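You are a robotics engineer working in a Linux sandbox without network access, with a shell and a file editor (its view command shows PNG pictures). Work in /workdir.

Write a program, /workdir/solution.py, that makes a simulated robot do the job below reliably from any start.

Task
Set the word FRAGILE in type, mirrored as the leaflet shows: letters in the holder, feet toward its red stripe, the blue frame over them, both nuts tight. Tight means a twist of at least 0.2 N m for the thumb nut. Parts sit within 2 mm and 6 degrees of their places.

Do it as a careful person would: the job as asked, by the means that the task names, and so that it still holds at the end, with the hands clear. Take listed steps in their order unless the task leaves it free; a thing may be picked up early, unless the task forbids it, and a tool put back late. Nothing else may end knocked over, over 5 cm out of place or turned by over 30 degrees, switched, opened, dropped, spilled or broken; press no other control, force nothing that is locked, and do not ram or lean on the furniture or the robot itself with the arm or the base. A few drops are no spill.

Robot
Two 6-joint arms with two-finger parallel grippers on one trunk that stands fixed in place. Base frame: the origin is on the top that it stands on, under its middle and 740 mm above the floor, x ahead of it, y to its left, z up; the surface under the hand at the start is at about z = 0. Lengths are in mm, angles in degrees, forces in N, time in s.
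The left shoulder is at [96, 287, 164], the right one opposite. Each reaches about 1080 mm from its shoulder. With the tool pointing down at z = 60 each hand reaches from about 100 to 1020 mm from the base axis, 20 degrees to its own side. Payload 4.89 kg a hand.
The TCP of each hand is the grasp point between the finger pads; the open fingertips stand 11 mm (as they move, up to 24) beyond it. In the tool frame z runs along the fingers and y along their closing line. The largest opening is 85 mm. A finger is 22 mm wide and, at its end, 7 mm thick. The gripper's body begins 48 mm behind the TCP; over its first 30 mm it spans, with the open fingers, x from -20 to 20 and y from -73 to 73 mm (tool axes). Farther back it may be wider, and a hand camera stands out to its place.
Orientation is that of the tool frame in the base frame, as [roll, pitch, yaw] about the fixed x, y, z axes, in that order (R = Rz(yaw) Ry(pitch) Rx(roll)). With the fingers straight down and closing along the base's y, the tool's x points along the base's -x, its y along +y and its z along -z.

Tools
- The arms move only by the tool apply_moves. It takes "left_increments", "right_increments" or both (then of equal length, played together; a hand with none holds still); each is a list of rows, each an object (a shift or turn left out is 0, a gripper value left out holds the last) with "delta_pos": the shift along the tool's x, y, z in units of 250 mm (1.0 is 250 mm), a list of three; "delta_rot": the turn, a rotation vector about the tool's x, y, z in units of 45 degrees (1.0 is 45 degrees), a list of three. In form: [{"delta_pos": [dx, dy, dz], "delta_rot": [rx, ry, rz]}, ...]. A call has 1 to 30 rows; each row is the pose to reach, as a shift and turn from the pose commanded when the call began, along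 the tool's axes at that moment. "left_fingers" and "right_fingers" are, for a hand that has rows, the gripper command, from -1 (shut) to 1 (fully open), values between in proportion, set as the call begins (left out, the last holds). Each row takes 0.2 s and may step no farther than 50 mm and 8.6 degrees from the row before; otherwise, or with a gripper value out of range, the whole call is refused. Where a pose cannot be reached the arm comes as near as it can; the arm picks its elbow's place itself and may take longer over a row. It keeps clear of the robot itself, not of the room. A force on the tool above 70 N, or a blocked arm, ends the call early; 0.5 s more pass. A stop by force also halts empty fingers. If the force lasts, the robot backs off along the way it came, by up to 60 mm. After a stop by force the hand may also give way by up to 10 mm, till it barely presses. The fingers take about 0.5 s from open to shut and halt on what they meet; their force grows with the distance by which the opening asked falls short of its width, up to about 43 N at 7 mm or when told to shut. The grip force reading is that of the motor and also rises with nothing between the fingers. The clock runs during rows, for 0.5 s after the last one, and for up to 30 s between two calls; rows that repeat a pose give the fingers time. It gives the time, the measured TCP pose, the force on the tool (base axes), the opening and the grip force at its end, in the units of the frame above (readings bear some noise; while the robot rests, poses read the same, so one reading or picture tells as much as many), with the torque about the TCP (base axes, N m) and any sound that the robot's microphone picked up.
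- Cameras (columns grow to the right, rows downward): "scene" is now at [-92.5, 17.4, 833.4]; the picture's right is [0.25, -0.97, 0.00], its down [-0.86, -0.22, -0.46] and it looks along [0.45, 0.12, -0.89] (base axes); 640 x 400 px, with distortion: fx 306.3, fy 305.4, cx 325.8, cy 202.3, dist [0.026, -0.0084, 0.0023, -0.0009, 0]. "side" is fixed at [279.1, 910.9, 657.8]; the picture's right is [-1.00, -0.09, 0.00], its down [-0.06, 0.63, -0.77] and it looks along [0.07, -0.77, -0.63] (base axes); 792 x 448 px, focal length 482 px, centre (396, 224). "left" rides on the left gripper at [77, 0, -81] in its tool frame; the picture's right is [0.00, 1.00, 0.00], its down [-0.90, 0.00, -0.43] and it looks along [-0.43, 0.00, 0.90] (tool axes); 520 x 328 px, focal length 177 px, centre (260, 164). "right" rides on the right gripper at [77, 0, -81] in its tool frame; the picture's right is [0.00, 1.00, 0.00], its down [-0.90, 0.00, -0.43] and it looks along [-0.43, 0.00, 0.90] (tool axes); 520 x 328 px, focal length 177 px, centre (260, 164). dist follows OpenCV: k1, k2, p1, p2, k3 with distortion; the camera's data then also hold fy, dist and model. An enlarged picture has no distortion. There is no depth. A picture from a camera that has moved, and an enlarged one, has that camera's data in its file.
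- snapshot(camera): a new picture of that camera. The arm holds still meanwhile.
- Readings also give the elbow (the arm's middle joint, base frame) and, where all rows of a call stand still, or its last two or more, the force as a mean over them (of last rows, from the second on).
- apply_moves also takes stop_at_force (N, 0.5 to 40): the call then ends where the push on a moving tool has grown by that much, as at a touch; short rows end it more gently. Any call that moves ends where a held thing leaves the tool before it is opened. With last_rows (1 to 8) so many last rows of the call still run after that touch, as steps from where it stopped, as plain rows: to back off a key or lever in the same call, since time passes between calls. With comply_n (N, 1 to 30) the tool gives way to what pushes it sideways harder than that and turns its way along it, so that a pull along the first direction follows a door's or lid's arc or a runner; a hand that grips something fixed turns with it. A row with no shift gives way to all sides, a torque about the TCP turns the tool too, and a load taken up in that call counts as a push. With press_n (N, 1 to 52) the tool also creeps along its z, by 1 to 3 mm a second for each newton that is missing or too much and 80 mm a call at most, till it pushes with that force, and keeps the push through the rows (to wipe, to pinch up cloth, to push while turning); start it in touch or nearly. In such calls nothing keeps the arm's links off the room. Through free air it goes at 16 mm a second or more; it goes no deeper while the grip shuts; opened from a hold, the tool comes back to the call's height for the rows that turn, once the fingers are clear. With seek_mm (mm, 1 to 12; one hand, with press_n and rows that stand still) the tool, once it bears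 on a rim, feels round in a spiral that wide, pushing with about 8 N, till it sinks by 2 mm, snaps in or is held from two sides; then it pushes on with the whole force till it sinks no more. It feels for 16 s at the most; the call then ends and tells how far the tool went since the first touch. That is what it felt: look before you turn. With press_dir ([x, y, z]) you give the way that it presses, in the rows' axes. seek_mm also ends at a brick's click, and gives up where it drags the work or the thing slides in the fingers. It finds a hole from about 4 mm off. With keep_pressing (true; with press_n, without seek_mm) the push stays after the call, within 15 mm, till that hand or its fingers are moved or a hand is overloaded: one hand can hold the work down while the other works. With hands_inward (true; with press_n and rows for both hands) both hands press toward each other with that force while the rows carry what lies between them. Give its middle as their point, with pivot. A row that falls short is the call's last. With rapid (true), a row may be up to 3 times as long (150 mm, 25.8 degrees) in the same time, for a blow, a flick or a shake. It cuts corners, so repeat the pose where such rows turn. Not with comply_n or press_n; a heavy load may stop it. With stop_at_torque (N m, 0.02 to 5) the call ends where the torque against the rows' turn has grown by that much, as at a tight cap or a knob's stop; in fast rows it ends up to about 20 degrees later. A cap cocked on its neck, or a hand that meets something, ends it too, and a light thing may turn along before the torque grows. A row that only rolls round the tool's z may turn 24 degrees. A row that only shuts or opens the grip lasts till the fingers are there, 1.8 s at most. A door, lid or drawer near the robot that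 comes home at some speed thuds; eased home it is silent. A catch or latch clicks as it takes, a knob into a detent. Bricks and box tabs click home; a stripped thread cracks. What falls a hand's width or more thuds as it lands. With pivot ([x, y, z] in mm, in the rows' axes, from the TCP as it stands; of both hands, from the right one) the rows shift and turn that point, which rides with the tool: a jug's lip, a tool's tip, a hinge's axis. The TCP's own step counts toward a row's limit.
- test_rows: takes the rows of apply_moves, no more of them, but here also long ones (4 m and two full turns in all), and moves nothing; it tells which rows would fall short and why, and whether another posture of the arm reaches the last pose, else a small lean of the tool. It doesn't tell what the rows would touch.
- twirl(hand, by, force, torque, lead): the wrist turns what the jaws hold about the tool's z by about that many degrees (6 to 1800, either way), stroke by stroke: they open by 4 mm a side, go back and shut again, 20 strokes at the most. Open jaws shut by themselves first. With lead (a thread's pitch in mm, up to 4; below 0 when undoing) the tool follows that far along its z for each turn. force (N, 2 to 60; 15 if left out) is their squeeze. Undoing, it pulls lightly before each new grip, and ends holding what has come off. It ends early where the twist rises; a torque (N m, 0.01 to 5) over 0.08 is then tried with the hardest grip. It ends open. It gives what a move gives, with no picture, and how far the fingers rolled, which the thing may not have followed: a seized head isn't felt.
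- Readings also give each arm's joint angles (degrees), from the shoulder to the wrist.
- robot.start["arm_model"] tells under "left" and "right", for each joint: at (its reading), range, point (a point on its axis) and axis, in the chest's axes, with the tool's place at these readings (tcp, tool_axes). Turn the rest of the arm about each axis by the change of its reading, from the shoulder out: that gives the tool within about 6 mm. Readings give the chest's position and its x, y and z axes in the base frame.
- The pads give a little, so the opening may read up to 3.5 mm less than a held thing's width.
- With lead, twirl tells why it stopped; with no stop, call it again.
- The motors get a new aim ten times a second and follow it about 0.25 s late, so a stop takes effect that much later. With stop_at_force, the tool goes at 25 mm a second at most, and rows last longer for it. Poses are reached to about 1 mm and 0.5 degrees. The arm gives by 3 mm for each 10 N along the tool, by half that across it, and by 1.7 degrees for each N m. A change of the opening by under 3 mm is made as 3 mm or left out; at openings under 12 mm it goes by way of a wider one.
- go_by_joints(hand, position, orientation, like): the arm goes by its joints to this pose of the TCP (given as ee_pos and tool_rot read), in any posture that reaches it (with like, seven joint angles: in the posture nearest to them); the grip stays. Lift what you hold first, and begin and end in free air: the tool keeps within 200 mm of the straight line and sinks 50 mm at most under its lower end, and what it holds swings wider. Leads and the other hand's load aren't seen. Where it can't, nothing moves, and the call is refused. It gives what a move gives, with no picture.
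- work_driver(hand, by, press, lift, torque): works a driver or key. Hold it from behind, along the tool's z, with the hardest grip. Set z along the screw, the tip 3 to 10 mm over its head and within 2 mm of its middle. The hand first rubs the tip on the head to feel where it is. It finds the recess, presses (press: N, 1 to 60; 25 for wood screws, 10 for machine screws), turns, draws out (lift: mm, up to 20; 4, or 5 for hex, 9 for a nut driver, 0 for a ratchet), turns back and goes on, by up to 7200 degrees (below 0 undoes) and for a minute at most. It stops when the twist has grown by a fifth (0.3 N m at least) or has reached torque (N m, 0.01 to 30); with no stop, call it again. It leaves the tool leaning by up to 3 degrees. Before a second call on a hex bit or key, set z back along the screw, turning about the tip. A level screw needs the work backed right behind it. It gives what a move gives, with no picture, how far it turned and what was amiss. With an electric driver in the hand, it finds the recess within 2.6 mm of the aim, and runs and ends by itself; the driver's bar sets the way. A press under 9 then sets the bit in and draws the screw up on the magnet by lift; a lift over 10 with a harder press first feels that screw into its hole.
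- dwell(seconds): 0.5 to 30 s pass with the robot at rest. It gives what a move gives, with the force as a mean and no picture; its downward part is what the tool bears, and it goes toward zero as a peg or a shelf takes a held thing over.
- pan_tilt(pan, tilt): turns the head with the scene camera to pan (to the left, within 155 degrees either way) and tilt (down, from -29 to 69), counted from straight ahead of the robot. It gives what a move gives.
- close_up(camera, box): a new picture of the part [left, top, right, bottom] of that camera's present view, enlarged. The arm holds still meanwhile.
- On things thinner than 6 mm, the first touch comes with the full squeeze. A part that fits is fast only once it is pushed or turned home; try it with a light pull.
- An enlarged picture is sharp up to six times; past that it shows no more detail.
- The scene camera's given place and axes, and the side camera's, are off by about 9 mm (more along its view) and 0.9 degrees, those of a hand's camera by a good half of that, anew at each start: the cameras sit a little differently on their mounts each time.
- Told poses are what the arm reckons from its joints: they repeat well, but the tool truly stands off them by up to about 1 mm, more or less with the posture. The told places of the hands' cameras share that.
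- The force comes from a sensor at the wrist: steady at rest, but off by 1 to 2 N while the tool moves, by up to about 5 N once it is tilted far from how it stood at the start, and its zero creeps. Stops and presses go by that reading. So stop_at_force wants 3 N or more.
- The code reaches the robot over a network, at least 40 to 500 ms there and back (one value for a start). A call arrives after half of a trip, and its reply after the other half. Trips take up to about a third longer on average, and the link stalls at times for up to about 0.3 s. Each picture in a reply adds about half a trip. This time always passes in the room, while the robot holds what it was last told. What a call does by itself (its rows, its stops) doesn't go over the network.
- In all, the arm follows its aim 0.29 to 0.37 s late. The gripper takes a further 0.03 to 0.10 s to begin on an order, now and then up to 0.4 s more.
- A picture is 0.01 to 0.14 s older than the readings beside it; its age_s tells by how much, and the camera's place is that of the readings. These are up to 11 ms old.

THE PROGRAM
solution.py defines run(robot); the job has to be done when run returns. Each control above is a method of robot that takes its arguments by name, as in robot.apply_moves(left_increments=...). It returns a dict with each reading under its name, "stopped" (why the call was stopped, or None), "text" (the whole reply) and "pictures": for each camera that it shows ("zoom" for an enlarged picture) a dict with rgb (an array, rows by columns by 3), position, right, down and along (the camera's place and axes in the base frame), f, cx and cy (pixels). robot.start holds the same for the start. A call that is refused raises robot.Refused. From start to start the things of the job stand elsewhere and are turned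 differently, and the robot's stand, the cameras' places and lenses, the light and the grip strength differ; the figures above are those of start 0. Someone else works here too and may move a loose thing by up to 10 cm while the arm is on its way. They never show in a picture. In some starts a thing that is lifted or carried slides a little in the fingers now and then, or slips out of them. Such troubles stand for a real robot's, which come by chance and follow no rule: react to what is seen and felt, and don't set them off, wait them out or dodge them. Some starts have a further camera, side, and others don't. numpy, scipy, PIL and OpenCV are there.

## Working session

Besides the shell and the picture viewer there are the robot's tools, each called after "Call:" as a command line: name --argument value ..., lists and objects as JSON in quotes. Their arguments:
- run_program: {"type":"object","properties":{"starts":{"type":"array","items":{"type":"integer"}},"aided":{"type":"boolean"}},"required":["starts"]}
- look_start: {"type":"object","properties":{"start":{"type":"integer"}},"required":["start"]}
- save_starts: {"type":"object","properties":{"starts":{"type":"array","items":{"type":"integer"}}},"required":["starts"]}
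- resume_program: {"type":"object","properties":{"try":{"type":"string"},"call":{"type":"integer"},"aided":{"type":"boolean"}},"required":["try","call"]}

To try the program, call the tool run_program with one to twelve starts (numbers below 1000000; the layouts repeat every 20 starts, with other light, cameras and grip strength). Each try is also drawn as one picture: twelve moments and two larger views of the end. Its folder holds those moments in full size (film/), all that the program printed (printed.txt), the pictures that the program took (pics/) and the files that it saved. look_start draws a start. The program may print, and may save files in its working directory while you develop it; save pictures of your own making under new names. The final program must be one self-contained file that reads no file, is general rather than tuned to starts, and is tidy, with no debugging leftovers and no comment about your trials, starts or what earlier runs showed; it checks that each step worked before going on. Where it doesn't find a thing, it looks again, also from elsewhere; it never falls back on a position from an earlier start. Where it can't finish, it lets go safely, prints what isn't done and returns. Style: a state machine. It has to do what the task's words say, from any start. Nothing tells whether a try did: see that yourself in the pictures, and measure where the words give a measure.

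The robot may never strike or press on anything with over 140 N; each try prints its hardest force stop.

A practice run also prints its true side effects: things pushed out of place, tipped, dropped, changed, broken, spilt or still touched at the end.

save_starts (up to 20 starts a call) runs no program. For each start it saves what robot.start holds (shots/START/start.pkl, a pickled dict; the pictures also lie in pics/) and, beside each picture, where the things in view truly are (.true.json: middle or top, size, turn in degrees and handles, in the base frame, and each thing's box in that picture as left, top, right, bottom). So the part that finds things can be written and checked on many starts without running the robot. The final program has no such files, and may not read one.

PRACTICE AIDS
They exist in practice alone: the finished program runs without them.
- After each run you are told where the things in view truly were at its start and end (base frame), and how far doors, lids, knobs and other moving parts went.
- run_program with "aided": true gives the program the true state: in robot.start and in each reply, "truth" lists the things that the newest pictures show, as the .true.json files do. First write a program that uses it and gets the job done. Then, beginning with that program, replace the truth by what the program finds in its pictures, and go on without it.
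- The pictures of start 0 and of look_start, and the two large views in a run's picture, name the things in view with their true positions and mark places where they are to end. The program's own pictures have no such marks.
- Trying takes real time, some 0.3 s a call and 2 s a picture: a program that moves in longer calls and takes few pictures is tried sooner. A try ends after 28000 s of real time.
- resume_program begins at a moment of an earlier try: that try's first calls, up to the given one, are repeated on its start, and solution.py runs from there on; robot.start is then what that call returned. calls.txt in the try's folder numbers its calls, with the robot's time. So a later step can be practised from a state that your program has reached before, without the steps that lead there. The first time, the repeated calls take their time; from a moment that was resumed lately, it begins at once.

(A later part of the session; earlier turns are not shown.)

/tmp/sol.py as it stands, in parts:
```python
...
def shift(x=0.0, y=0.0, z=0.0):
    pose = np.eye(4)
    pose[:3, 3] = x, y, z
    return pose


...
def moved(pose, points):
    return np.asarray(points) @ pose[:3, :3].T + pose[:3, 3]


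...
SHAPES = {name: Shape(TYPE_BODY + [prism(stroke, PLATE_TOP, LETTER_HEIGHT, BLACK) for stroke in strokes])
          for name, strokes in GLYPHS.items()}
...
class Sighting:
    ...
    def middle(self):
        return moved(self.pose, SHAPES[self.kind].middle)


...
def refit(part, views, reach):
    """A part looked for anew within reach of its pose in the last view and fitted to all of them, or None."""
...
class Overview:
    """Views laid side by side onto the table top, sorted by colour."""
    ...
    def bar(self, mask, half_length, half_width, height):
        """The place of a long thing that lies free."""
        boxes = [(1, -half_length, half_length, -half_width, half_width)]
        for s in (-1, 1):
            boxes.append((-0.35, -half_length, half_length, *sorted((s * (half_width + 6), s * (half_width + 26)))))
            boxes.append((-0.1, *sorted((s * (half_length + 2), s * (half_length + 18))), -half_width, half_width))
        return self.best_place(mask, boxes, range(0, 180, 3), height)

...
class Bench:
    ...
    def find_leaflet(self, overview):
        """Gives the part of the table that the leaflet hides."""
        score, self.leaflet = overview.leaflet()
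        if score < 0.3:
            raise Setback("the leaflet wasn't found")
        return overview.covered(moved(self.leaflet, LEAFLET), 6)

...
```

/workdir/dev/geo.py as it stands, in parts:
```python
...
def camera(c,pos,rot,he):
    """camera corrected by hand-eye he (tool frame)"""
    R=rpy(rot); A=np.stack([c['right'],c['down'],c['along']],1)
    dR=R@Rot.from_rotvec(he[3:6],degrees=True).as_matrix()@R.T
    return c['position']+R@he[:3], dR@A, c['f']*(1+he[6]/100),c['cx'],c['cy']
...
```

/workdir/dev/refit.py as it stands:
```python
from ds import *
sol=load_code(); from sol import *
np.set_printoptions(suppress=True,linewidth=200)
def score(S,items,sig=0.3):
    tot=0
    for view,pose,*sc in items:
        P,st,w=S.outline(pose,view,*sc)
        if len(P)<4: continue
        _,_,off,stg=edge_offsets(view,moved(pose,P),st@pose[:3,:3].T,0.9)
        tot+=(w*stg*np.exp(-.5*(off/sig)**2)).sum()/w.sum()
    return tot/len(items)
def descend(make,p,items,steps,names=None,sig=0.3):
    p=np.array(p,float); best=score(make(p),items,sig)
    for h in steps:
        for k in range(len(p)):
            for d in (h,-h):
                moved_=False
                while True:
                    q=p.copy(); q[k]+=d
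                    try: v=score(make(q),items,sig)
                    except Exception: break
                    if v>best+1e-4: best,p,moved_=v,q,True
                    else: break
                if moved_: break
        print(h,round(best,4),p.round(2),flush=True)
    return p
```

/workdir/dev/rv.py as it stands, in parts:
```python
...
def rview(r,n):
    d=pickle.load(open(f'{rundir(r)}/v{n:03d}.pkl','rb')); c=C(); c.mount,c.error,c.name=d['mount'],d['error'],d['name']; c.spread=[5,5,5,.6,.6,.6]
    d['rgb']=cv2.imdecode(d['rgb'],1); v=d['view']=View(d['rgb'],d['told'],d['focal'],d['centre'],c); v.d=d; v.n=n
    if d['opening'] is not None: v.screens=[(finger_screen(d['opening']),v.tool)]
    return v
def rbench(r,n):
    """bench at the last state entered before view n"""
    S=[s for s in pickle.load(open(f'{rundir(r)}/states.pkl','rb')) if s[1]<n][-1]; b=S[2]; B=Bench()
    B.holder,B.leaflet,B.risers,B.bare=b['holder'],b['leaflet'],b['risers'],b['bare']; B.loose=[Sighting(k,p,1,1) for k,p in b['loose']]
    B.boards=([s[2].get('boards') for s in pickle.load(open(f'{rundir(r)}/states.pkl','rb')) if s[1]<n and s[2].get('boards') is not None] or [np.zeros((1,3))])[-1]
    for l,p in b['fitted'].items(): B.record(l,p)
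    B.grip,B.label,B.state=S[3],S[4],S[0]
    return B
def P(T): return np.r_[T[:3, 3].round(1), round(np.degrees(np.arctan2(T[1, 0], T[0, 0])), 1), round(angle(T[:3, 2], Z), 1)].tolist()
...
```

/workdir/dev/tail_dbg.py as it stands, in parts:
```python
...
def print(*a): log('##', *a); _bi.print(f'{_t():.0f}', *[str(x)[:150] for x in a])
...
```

View /tmp/v/a.png

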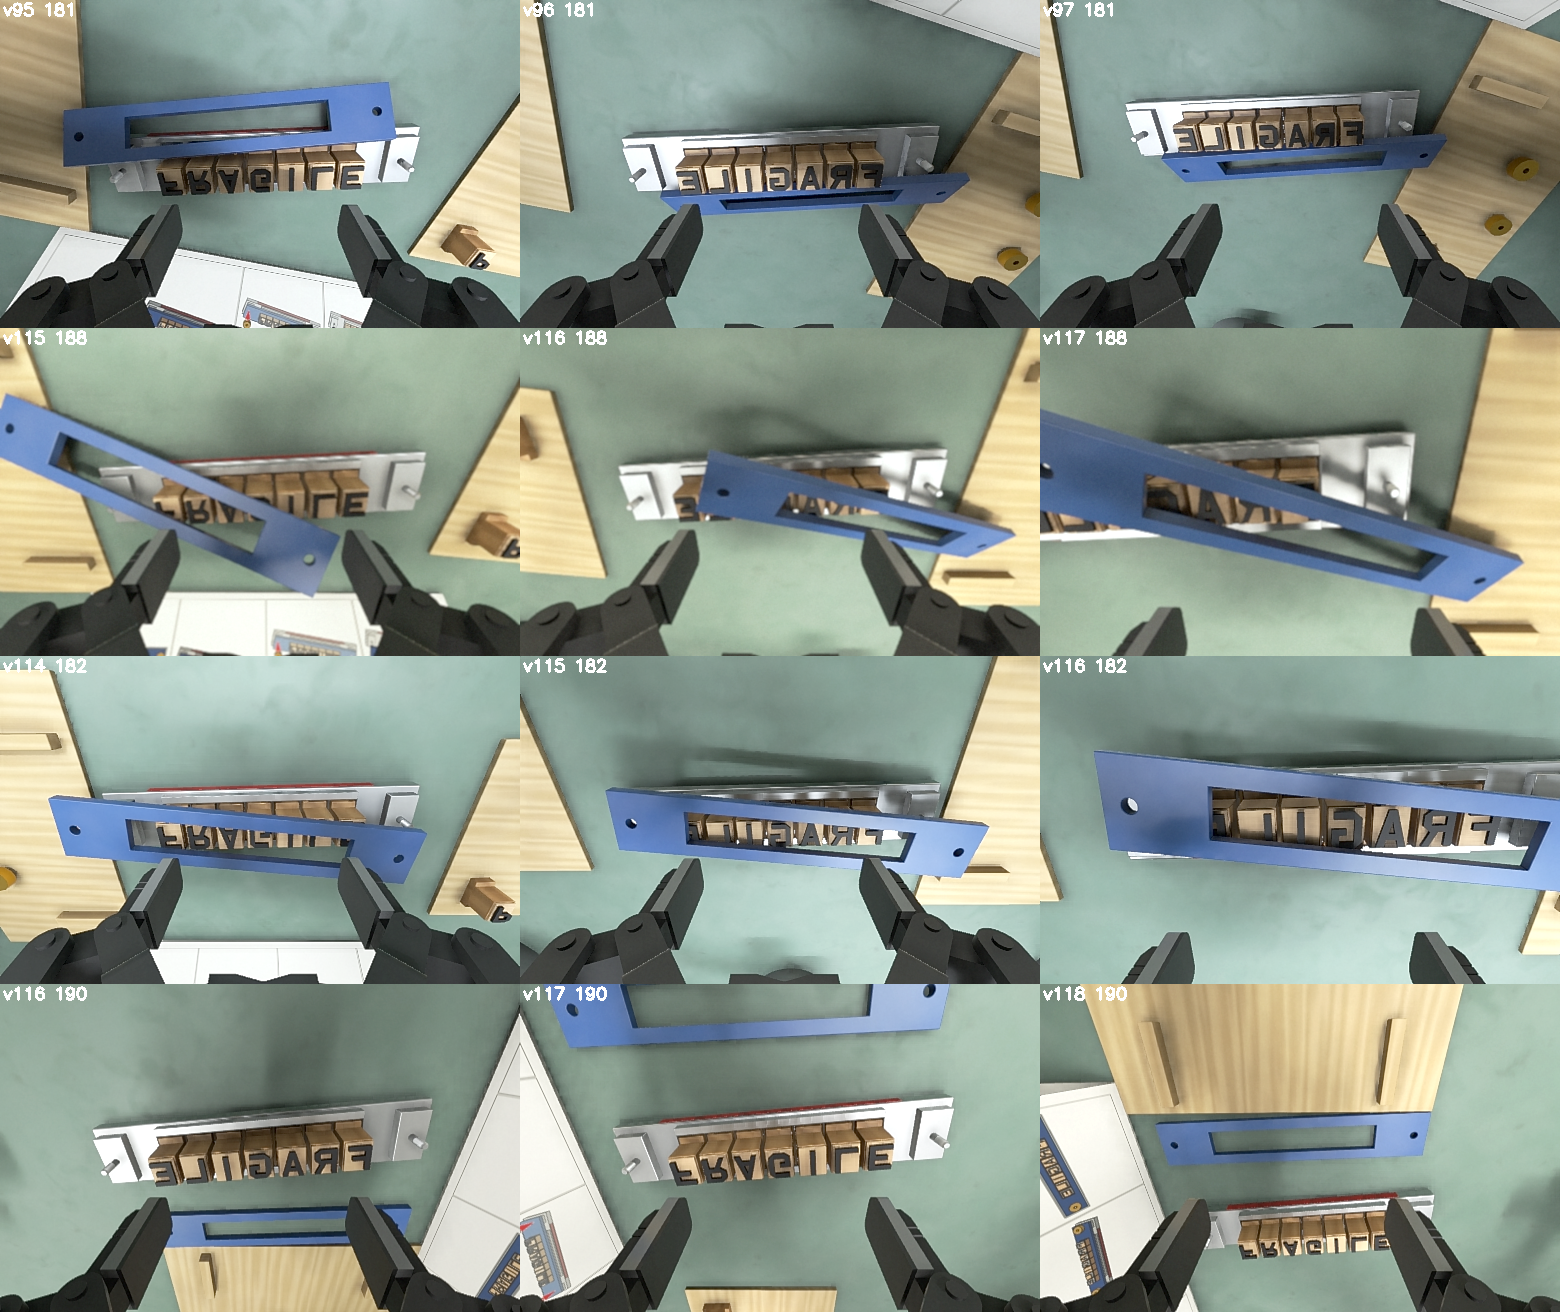

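```bash
cd /workdir/dev; cat > t39.py <<'E'
# frame pose from two views, against truth
from rv import *
import re
def truthpose(v):
    t=[t for t in v.d['truth'] if t['name']=='clamp frame']; return t and (t[0]['centre'],t[0]['yaw'],t[0]['tilt'],t[0]['foot_top_z'])
for r,ns in (('181',(95,96)),('181',(97,95)),('188',(115,116)),('188',(116,115)),('182',(114,115)),('182',(115,114)),('190',(118,117))):
    r='025_start'+r; vs=[rview(r,n) for n in ns]; B=rbench(r,ns[0])
    hv=[v for v in (rview(r,n) for n in range(min(ns)-24,min(ns))) if v.camera.name=='scene']
    O=Overview(hv); hid=B.find_leaflet(O); score,pose=O.bar(O.blue&~hid,136,24,22)
    s=Sighting('frame',shift(z=18)@pose,0,0); t=time.time()
    a=refit(s,vs[:1],25); b=a and refit(a,vs,6)
    f=lambda x:x and (x.middle.round(1).tolist(),P(x.pose)[3:],round(moved(x.pose,SHAPES['frame'].corners)[:,2].min(),1),round(float(x.share),2))
    print(r[-3:],f'{score:.2f}',s.middle.round(),'\n  1',f(a),'\n  2',f(b),'\n  T',truthpose(vs[0]),f'{time.time()-t:.1f}')
print([t for t in vs[0].d['truth'] if 'board' in t['name']])
E
OMP_NUM_THREADS=1 python t39.py
```

```text
181 0.57 [359. -14.  22.] 
  1 ([362.1, -14.0, 18.5], [109.8, 31.7], np.float64(-0.9), 0.79) 
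  2 ([362.3, -15.2, 18.8], [109.8, 32.0], np.float64(-0.5), 0.72) 
  T ([362.0, -14.0, 19.0], -70.0, 31, [0.0, 38.0]) 1.3
181 0.57 [359. -14.  22.] 
  1 ([362.2, -15.5, 18.5], [109.8, 31.5], np.float64(-0.3), 0.74) 
  2 ([362.0, -14.0, 18.9], [109.8, 31.6], np.float64(-0.3), 0.76) 
  T ([362.0, -14.0, 19.0], -70.0, 31, [0.0, 38.0]) 1.4
188 0.41 [334.  -5.  22.] 
  1 ([324.9, 4.5, 46.1], [70.3, 23.8], np.float64(5.3), 0.79) 
  2 ([323.7, 4.3, 47.1], [70.6, 25.1], np.float64(4.9), 0.76) 
  T ([324.0, 4.0, 48.0], 70.0, 24, [6.0, 89.0]) 1.3
188 0.41 [334.  -5.  22.] 
  1 ([323.2, 4.2, 46.1], [70.7, 25.0], np.float64(4.5), 0.78) 
  2 ([324.0, 4.3, 47.1], [70.7, 25.1], np.float64(4.9), 0.68) 
  T ([324.0, 4.0, 48.0], 70.0, 24, [6.0, 89.0]) 0.3
182 0.54 [313.  -4.  22.] 
  1 ([298.1, 2.1, 53.2], [84.2, 0.5], np.float64(48.9), 0.84) 
  2 ([297.3, 2.7, 54.0], [84.1, 0.3], np.float64(49.8), 0.72) 
  T ([298.0, 2.0, 54.0], 84.0, 0, [50.0, 58.0]) 1.3
182 0.54 [313.  -4.  22.] 
  1 ([317.2, 3.3, 43.5], [80.1, 46.6], np.float64(1.3), 0.46) 
  2 ([302.8, 9.8, 46.3], [83.7, 3.6], np.float64(38.6), 0.59) 
  T ([298.0, 2.0, 54.0], 84.0, 0, [50.0, 58.0]) 2.2
190 0.58 [365. -54.  22.] 
  1 ([372.8, -54.8, 2.5], [2.4, 1.0], np.float64(-2.2), 0.8) 
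  2 ([373.1, -55.1, 2.8], [2.5, 1.0], np.float64(-2.0), 0.83) 
  T ([373.0, -56.0, 4.0], 2.0, 0, [0.0, 8.0]) 1.3
[{'name': 'clamp board', 'centre': [386.0, -170.0, 9.0], 'size': [170.0, 300.0, 18.0], 'yaw': -90.0, 'tilt': 0, 'foot_top_z': [0.0, 18.0]}]
```

```bash
cd /workdir; ls; wc -l dev/parts/*.py
```

```text
dev
pics
runs
shots
solution.py
start0
   24 dev/parts/00_head.py
   71 dev/parts/10_poses.py
   90 dev/parts/20_camera.py
  160 dev/parts/30_shapes.py
  146 dev/parts/32_match.py
  217 dev/parts/33_recognise.py
   85 dev/parts/34_overview.py
  205 dev/parts/40_bench.py
  250 dev/parts/50_arm.py
  216 dev/parts/60_plan.py
  474 dev/parts/70_job.py
 1938 total
```

```bash
cd /workdir; cat dev/parts/70_job.py
```

```text
# ---------------------------------------------------------------- the job

State = Enum('State', 'SURVEY TAKE_STOCK CHOOSE SEARCH INSPECT APPROACH PICK CARRY SET_DOWN ALIGN INSERT CHECK '
                      'RUN_DOWN TIGHTEN VERIFY RECOVER GIVE_UP DONE')
MOST_SETBACKS, MOST_STEPS, MOST_ATTEMPTS = 18, 600, 4
LEAD = 1.0                                         # of the studs' thread
SEAT_TORQUE, TORQUE, LEAST_TORQUE = 0.3, 0.28, 0.23    # N m: while spinning; at rest, aimed for and accepted


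class Job:
    """The state machine: each state is a method that gives the next state or raises a Setback."""

    def __init__(self, robot):
        self.link = Link(robot)
        self.arms = [Arm(self.link, name) for name in ('left', 'right')]
        self.bench = Bench()
        self.planner = Planner(self.bench, self.arms)
        self.head = self.head_views = self.sighted = None
        self.part = self.plan = self.label = None
        self.views = []                       # of the part that is to be taken
        self.gripped = self.descent = None    # the grip as it was taken; the tool's way from over a place into it
        self.holding, self.swept, self.attempts = False, False, 0

    def run(self):
        state, setbacks = State.SURVEY, 0
        for step in itertools.count():
            try:
                state = getattr(self, state.name.lower())()
            except (Setback, self.link.robot.Refused) as setback:
                print(f'{state.name}: {setback}')
                setbacks += 1
                state = State.DONE if state is State.GIVE_UP else State.RECOVER
            if state is State.DONE:
                return
            if setbacks > MOST_SETBACKS or step > MOST_STEPS:
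                state = State.GIVE_UP

    # ---- moving and looking

    def park(self, arm):
        if not arm.parked:
            routes = [] if self.bench.leaflet is None else arm.routes(
                arm.aim, arm.parking, self.planner.room(arm, CLUTTER), hand_balls(arm.opening))
            arm.follow(next(filter(arm.can_follow, routes), None) or arm.high_road(arm.aim, arm.parking))

    def travel(self, arm, pose, hand=None):
        """Takes a hand to a pose by a clear way; tells whether there was one."""
        room = self.planner.room(arm, CLUTTER, doubt=6 if self.bench.holder is not None else 25)
        for legs in arm.routes(arm.aim, pose, room, hand_balls(arm.opening) if hand is None else hand):
            for other in self.arms:
                if other is not arm:
                    self.park(other)
            if arm.can_follow(legs):
                self.arm = arm
                arm.follow(legs)
                return True
        return False

    def calibrate_camera(self, arm):
        if not arm.camera.calibrated:
            arm.set_fingers(OPEN)
            view = arm.camera.look(moved(arm.pose, -30 * Z), 1.6)
            arm.camera.calibrated = calibrate(view, OPEN) > 0.72
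        return arm.camera.calibrated

    def look_at(self, target, distance, zoom, side=None, arm=None):
        """A hand camera's view of a target, from above or from a side, or None if no hand gets there."""
        options = [(cost + self.planner.switch(each) + 3 * (each is not (arm or each)), each, pose)
                   for each in self.arms for cost, pose in each.viewpoints(target, distance, side)]
        rooms, tried = {each: self.planner.room(each, CLUTTER, doubt=20) for each in self.arms}, []
        for _, each, pose in sorted(options, key=lambda option: option[0]):
            fresh = len(tried) < 12 and all(other is not each or gap(old, pose)[1] > 35 for other, old in tried)
            if fresh and rooms[each].clearance(each.balls(pose, hand_balls(OPEN))) > 6:
                if self.travel(each, pose) and self.calibrate_camera(each):
                    return each.look(target, zoom)
                tried.append((each, pose))
        return None

    def head_tiles(self):
        """Enlarged views of the head camera that cover the table."""
        if self.head is None:
            self.link.call('pan_tilt', pan=0, tilt=62)
            self.head = Camera(self.link.robot, 'scene', lambda: np.eye(4), (20, 20, 20, 0.08, 0.08, 0.9))
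        head = self.head
        pixels = head.pixels(grid(range(0, 661, 30), range(-510, 631, 30))).reshape(-1, 2)
        zoom = min(6, 1600 / head.focal)
        size, overlap = head.size / zoom, 0.074 * head.focal
        low, high = np.maximum(pixels.min(0), 0), np.minimum(pixels.max(0), head.size)
        counts = np.ceil((high - low - overlap) / (size - overlap)).astype(int)
        centres = np.array(list(itertools.product(*map(np.linspace, low + size / 2, high - size / 2, counts))))
        return [head.enlarge(centre, zoom) for centre in centres
                if (np.abs(pixels - centre) < (size - overlap) / 2).all(1).any()]

    def holder_views(self, pose):
        """Measures the holder from both its sides and tells its ends apart by the stripe; gives the views."""
        bench, sides = self.bench, sorted((pose[:3, 1], -pose[:3, 1]), key=lambda side: side[0])
        views = list(filter(None, (self.look_at(moved(pose, 20 * Z), 200, 1.3, unit(Z + 0.6 * side)) for side in sides)))
        matches = [(view, found.pose) for view, found in zip(views, bench.agree_on_holder(pose, views)) if found.share > 0.38]
        if not matches:
            raise Setback("the holder wasn't found")
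        views, sights = zip(*matches)
        poses = [levelled(np.mean(sights, 0)) @ turn(Z, way) for way in (0, 180)]
        for view, sight in zip(views, sights):
            view.told = poses[0] @ inv(sight) @ view.told
        redness = [stripe_redness(pose, views) for pose in poses]
        redness = [0.35 if value is None else value for value in redness]
        if abs(redness[0] - redness[1]) > 0.2:
            bench.holder = poses[np.argmax(redness)]
        elif bench.holder is not None and gap(poses[0], bench.holder)[1] < 45:
            bench.holder = poses[0]
        else:
            raise Setback("the holder's stripe wasn't found")
        return views

    def see_holder(self, view, screens):
        """The holder's pose as one close view shows it."""
        found = self.bench.find_holder(self.bench.holder, view, screens)
        if found is None:
            raise Setback("the holder isn't where it was")
        self.bench.holder = levelled(found.pose)
        return found.pose

    def see_held(self, view):
        """Measures how the part sits in the fingers; gives its pose, or None if it isn't seen there."""
        kind = self.plan.part.kind
        found = in_fingers(kind, self.gripped, view)
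        if found.share < 0.5:
            return None
        pose = shift(*unit(view.eye - found.pose[:3, 3]) * (0.3 if kind == 'nut' else 1.1)) @ found.pose
        self.plan.grip = inv(pose) @ view.tool    # from so near, a part seems a little farther off than it is
        return pose

    def seen_in_place(self, label, views):
        """A part's pose in the holder's frame, or None; one that should be there gets a second, closer look."""
        bench = self.bench
        pose = bench.seated(label, views, read=label not in bench.fitted)
        if pose is None and label in bench.fitted:
            view = self.look_at(moved(bench.holder @ PLACES[label], 10 * Z), 190, 1.1 if label == 'frame' else 1.8)
            if view:
                self.see_holder(view, [])
                pose = bench.seated(label, [view], read=False)
        return pose

    def held_middle(self):
        return moved(self.arm.pose @ inv(self.plan.grip), SHAPES[self.plan.part.kind].middle)

    def lower(self, height):
        """Lowers the held part till it touches, which is expected at about this height."""
        arm = self.arm
        drop = moved(arm.aim @ inv(self.plan.grip), SHAPES[self.plan.part.kind].corners)[:, 2].min() - height
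        resting_pose = shift(z=-drop) @ arm.aim
        if not arm.feel(shift(z=min(drop, 14)) @ resting_pose, 4, 5):
            arm.feel(shift(z=-6) @ resting_pose, 1.5, 4)

    def let_go(self, slack):
        """Opens the fingers a little and draws them back."""
        arm = self.arm
        arm.set_fingers(min(arm.opening + slack, OPEN))
        self.holding = False
        if arm.play(arm.path(arm.aim, arm.aim @ shift(z=-55), step=20)):
            arm.go(shift(z=40) @ arm.aim, 20)

    # ---- the states

    def survey(self):
        for arm in self.arms:
            self.park(arm)
            arm.set_fingers(OPEN)
        self.head_views, self.swept = self.head_tiles(), False
        self.sighted = self.bench.sight_holder(Overview(self.head_views))
        return State.TAKE_STOCK

    def take_stock(self):
        bench = self.bench
        views = self.holder_views(levelled(self.sighted))
        labels = [*bench.fitted, *bench.wanted]
        for step in reversed(STEPS):
            for label in (label for label in step if label in labels):
                bench.record(label, self.seen_in_place(label, views))
            if any(label in bench.fitted for label in step):
                break    # what lies under a fitted part can't have left
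        sighted = min((self.sighted @ turn(Z, way) for way in (0, 180)), key=lambda pose: gap(pose, bench.holder)[1])
        view = self.head_views[0]
        self.head.error = inv(view.told) @ bench.holder @ inv(sighted) @ view.pose
        fit(bench.assembly, bench.holder, self.head_views, FIXED, (2, 1.5, 1, 1, 0.7, 0.7), camera=self.head)
        bench.list_parts(Overview(self.head_views))
        return State.CHOOSE

    def choose(self):
        bench = self.bench
        for self.label in NUTS:
            if self.label in bench.fitted and self.label not in bench.tight:
                return State.RUN_DOWN
        self.label = None
        if not bench.wanted:
            return State.VERIFY
        self.plan = self.planner.best([part for part in bench.loose if bench.labels(part)])
        if self.plan is None:
            return State.SEARCH
        self.part = self.plan.part
        return State.INSPECT

    def search(self):
        """Looks with a hand at what the head couldn't tell, and then all over the table."""
        bench = self.bench
        doubtful = [part for part in bench.loose if part.kind == 'letter' or bench.labels(part)]
        for self.part in (part for part in doubtful if not part.inspected):
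            self.plan = None
            return State.INSPECT
        self.plan = self.planner.best([part for part in doubtful if bench.needs(part)])
        if self.plan:
            self.part = self.plan.part
            return State.INSPECT
        if bench.unclear:
            spot = bench.unclear.pop(0)
            view = self.look_at(spot + 17 * Z, 175, 2.2)
            bench.replace(None, view and recognise(view, spot, 22, bench.taken()))
        elif not self.swept:
            self.swept = True
            targets = grid((160, 330, 480), (450, 160, -130, -400)).reshape(-1, 3)
            views = filter(None, (self.look_at(target, 290, 1.3) for target in targets))
            bench.collect(Overview(list(views)), np.False_)
        else:
            raise Setback(f"no part that can be taken was found for: {', '.join(bench.wanted)}")
        return State.CHOOSE

    def inspect(self):
        """A first close look at the part, from another side than the one from which it is to be taken."""
        bench, plan, part = self.bench, self.plan, self.part
        part.inspected, frame = True, part.kind == 'frame'
        sides = [unit(Z + 0.45 * way * plan.grasp[:3, 1]) for way in (-1, 1)] if plan else [None]
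        side = min(sides, key=lambda side: min([np.inf] + [
            cost for cost, _ in (plan.arm if plan else self.arm).viewpoints(part.middle, 175, side)]))
        view = self.look_at(part.middle, 230 if frame else 175, 1.3 if frame else 2.2, side, plan and plan.arm)
        if view is None:
            raise Setback(f'no hand gets a view of the {part.kind}')
        bench.replace(part, None)
        spot = part.middle * (1, 1, 0) + bench.ground(part.middle) * Z
        found = refit(part, [view], 25) if frame else recognise(view, spot, 14, bench.taken())
        self.views = [view]
        if found and found.kind == 'letter' and found.pose[2, 2] > -0.5:
            facing = self.look_at(found.middle, 190, 2.6, unit(found.pose[:3, 2] + 0.8 * Z))
            found = facing and refit(found, [view, facing], 6)
            found = found and (named(found, facing) or found)
            self.views = [facing, view]
        if found is None:
            bench.refuted.append(part.middle)
            raise Setback(f"the {part.kind} isn't where it was seen")
        for label in bench.labels(found):
            if length(found.pose[:3, 3] - moved(bench.holder, PLACES[label][:3, 3])) < 9:
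                self.label = label
                if self.confirm(view):
                    return State.CHOOSE
        self.part = replace(found, inspected=True)
        bench.replace(None, self.part)
        return State.APPROACH if bench.needs(self.part) else State.CHOOSE

    def approach(self):
        """Brings the open hand before the part and looks once more, at the part and at its neighbours."""
        bench, arrived = self.bench, None
        for _ in range(10):
            self.plan = plan = self.planner.best([self.part])
            if plan is None:
                return State.CHOOSE
            arm = plan.arm
            if arrived is arm and max(gap(arm.aim, plan.standoff)) < 14:
                arm.set_fingers(plan.faces.width + SLACK)
                return State.PICK
            if not self.travel(arm, plan.standoff):
                self.planner.failures.append((arm, plan.grasp, np.inf))
                continue
            if not self.calibrate_camera(arm):
                raise Setback(f"the {arm.name} camera doesn't see its fingers")
            arm.set_fingers(plan.faces.width + SLACK)
            view = arm.look(self.part.middle, 1.1 if self.part.kind == 'frame' else 2.2)
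            arrived, views = arm, self.views + [view]
            found = refit(self.part, views, 6)
            if found is None:
                raise Setback(f"the {self.part.kind} isn't where it was seen")
            bench.replace(self.part, found)
            self.part = found
            for other in bench.loose:
                if other is not found and other.kind != 'frame' and length(other.middle - found.middle) < 80:
                    bench.replace(other, refit(other, views, 8) or other)
        raise Setback(f'no way to the {self.part.kind} was found')

    def pick(self):
        arm, plan = self.arm, self.plan
        lifted, room = plan.over(plan.part.pose), self.planner.room(arm, CLUTTER, without=plan.part)
        if not arm.can_follow([[plan.grasp], [lifted]]):
            self.planner.failures.append((arm, plan.grasp, np.inf))
            return State.APPROACH
        if not any(arm.can_follow([[lifted], *legs, [plan.goal @ plan.grip]])
                   for legs in arm.routes(lifted, plan.over(plan.goal), room, plan.balls())):
            self.planner.failures += [(arm, plan.goal @ plan.grip, 6), (arm, plan.grasp, 4)]
            return State.APPROACH
        self.planner.failures.append((arm, plan.grasp, 3))
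        arm.go(plan.standoff)
        if arm.feel(plan.grasp, 5, 8) and gap(arm.pose, plan.grasp)[0] > 2.5:
            raise Setback('the fingers met something')
        arm.set_fingers(0)
        if not -3.7 < arm.opening - plan.faces.width < 1.7:
            raise Setback(f'the fingers missed the {plan.part.kind}')
        self.holding, self.label, self.gripped, self.attempts = True, plan.label, plan.grip, 0
        self.bench.replace(plan.part, None)
        return State.CARRY

    def carry(self):
        arm, plan = self.arm, self.plan
        arm.go(plan.over(plan.part.pose), 20)
        if not self.travel(arm, plan.over(plan.goal), plan.balls()):
            raise Setback(f'there is no way on with the {plan.part.kind}')
        return State.ALIGN if plan.label else State.SET_DOWN

    def set_down(self):
        """Sets the part down off the holder, to be taken anew."""
        arm, plan = self.arm, self.plan
        self.see_held(arm.look(self.held_middle(), 1.15 if plan.part.kind == 'frame' else 1.8))
        pose, hand = plan.goal @ plan.grip, hand_balls(plan.faces.width + SLACK)
        if np.isfinite(arm.strain(pose)) and self.planner.room(arm, -1).clearance(arm.balls(pose, hand)) > 1:
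            arm.go(plan.over(plan.goal))
        self.lower(moved(plan.goal, SHAPES[plan.part.kind].corners)[:, 2].min())
        self.bench.replace(None, replace(plan.part, pose=arm.pose @ inv(plan.grip), inspected=False))
        self.let_go(SLACK)
        return State.CHOOSE

    def align(self):
        """Brings the part right over its place, seeing both in one picture."""
        arm, plan, shape = self.arm, self.plan, SHAPES[self.plan.part.kind]
        for _ in range(4):
            view = arm.look(self.held_middle() - 16 * Z, 1.15 if plan.label == 'frame' else 1.8)
            held = self.see_held(view)
            if held is None or angle(held[:3, 2], -view.tool[:3, 2]) > 25:
                raise Setback(f"the {plan.part.kind} doesn't sit right in the fingers")
            holder = self.see_holder(view, [(shape, held)])
            plan.goal = min((holder @ seat for seat in seats(plan.label)), key=lambda goal: gap(goal, held)[1])
            if plan.part.kind == 'nut':
                plan.goal = axes(held[:3, 0], Z, self.bench.find_stud(plan.label, holder, view, [(shape, held)])[:3, 3])
            self.descent = inv(view.tool) @ plan.goal @ plan.grip
            underside = shape.corners[shape.corners[:, 2] < 0.1]
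            miss = moved(held, underside) - moved(plan.goal, underside)
            if length(miss[:, :2]).max() < 1.2:
                break
            seat = arm.aim @ self.descent
            arm.go(shift(z=HOVER - plan.goal[2, 3]) @ seat)
            self.descent = inv(arm.aim) @ seat
        return State.INSERT

    def insert(self):
        arm, plan = self.arm, self.plan
        seat = arm.aim @ self.descent
        first_touch, seated, force = {'frame': (30, 2.5, 14), 'nut': (12, 7.4, 5)}.get(plan.part.kind, (10, 2.2, 8))
        if not arm.feel(shift(z=first_touch) @ seat, 5, 6):
            arm.feel(shift(z=-2.5) @ seat, 1.5, force)
        height = arm.pose[2, 3] - seat[2, 3]
        if height > seated:
            self.attempts += 1
            arm.go(shift(z=HOVER - plan.goal[2, 3]) @ seat, 10)
            if self.attempts == MOST_ATTEMPTS:
                raise Setback(f'the {plan.label} stops {height:.0f} mm above its place')
            return State.ALIGN
        if plan.part.kind == 'nut':
            self.bench.record(plan.label, shift(z=height) @ PLACES[plan.label])
            arm.set_fingers(plan.faces.width + 11)
            self.holding = False
            return State.RUN_DOWN
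        self.let_go(11)
        return State.CHECK

    def confirm(self, view):
        """Records the part that is being fitted if the view shows it in its place; tells whether it does."""
        bench, label = self.bench, self.label
        self.see_holder(view, [(SHAPES[kind_of(label)], bench.holder @ PLACES[label])])
        bench.record(label, bench.seated(label, [view]))
        return label in bench.fitted

    def check(self):
        label = self.label
        middle = moved(self.bench.holder @ PLACES[label], SHAPES[kind_of(label)].middle)
        zoom = 1.1 if label == 'frame' else 1.8
        if not self.confirm(self.arm.look(middle, zoom)):
            view = self.look_at(middle, 190, zoom, unit(Z - 0.6 * self.bench.holder[:3, 1] * np.sign(self.bench.holder[0, 1])))
            if not (view and self.confirm(view)):
                raise Setback(f"the {label} isn't in its place")
        return State.CHOOSE

    def run_down(self):
        """Spins a nut down its stud till it bears on the frame."""
        bench, label = self.bench, self.label
        above = PLACES[label][:3, 3] + (6.5 + finger_reach(25)) * Z
        if length(self.arm.aim[:3, 3] - moved(bench.holder, above)) > 25:
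            options = [(arm, arm.rolled(moved(bench.holder, above + 50 * Z), -Z, roll))
                       for arm in self.arms for roll in (-90, 0, 90)]
            options.sort(key=lambda option: self.planner.effort(*option))
            if not any(self.travel(arm, pose) and self.calibrate_camera(arm) for arm, pose in options):
                raise Setback(f'no hand gets to the {label}')
            self.arm.set_fingers(40)
            self.see_holder(self.arm.look(moved(bench.holder, above - 24 * Z), 1.8), [])
        arm, centre = self.arm, moved(bench.holder, above)
        for _ in range(4):
            pose = arm.rolled(centre, -Z, arm.roll(arm.aim))
            if arm.feel(pose, 5, 10) and gap(arm.pose, pose)[0] > 3:
                raise Setback(f'the fingers met something at the {label}')
            stopped = self.link.call('twirl', hand=arm.name, by=1800, lead=LEAD, torque=SEAT_TORQUE)
            arm.aim = arm.pose
            centre[:2] = arm.pose[:2, 3]
            if stopped:
                break
        if arm.opening < 20:
            raise Setback(f"the {label} isn't between the fingers")
        return State.TIGHTEN

    def tighten(self):
        """Turns the nut on slowly. Its thread drags while it turns, so only the twist that stays at rest counts."""
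        arm, bench, label = self.arm, self.bench, self.label
        if arm.roll(arm.aim) > 70:
            arm.go(arm.aim @ turn(Z, -120))
        zero, most = arm.resting_torque(3), 0.0
        arm.set_fingers(0)
        for _ in range(18):
            arm.follow([[arm.aim @ turn(Z, way) for way in np.linspace(0, 5, 41)[1:]]])
            most = max(most, arm.resting_torque(8) - zero)
            if most > TORQUE:
                break
        nut = inv(bench.holder) @ arm.pose @ turn(Z, 15)
        self.let_go(12)
        if most < LEAST_TORQUE:
            raise Setback(f'the {label} holds only {most:.2f} N m')
        print(f'The {label} holds {most:.2f} N m.')
        bench.tight.add(label)
        bench.record(label, nut)
        return State.CHOOSE

    def verify(self):
        bench = self.bench
        views = self.holder_views(bench.holder)
        amiss = [label for label in PLACES if self.seen_in_place(label, views) is None]
        for arm in self.arms:
            self.park(arm)
        print(f"Not seen in place: {', '.join(amiss)}." if amiss else f'{WORD} is set, framed and clamped.')
        return State.DONE

    def recover(self):
        """Puts back what the hand still holds and draws it clear."""
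        arm, plan = self.arm, self.plan
        arm.aim = arm.pose
        if self.holding and arm.opening > 5:
            self.holding = False
            arm.go(raised(arm.aim, plan.over(arm.aim @ inv(plan.grip))[2, 3]), 10)
            back = shift(*(plan.part.middle - self.held_middle())[:2]) @ arm.aim
            if not self.travel(arm, plan.over(plan.part.pose), plan.balls()):
                self.travel(arm, back, plan.balls())
            self.lower(moved(plan.part.pose, SHAPES[plan.part.kind].corners)[:, 2].min())
        self.holding = False
        if arm.aim[2, 3] < CLUTTER + 50:
            arm.set_fingers(min(arm.opening + 11, plan.faces.width + SLACK) if plan else arm.opening)
            for way in (-arm.aim[:3, 2], Z, unit(arm.parking[:3, 3] - arm.aim[:3, 3])):
                if not arm.feel(shift(*55 * way) @ arm.aim, 8, 12):
                    break
        return State.SURVEY

    def give_up(self):
        bench = self.bench
        undone = [label for label in PLACES if label not in (bench.tight if label in NUTS else bench.fitted)]
        print(f"Giving up. Not done: {', '.join(undone) or 'the last check'}.")
        self.recover()
        for arm in self.arms:
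            self.park(arm)
        return State.DONE


def run(robot):
    Job(robot).run()
```

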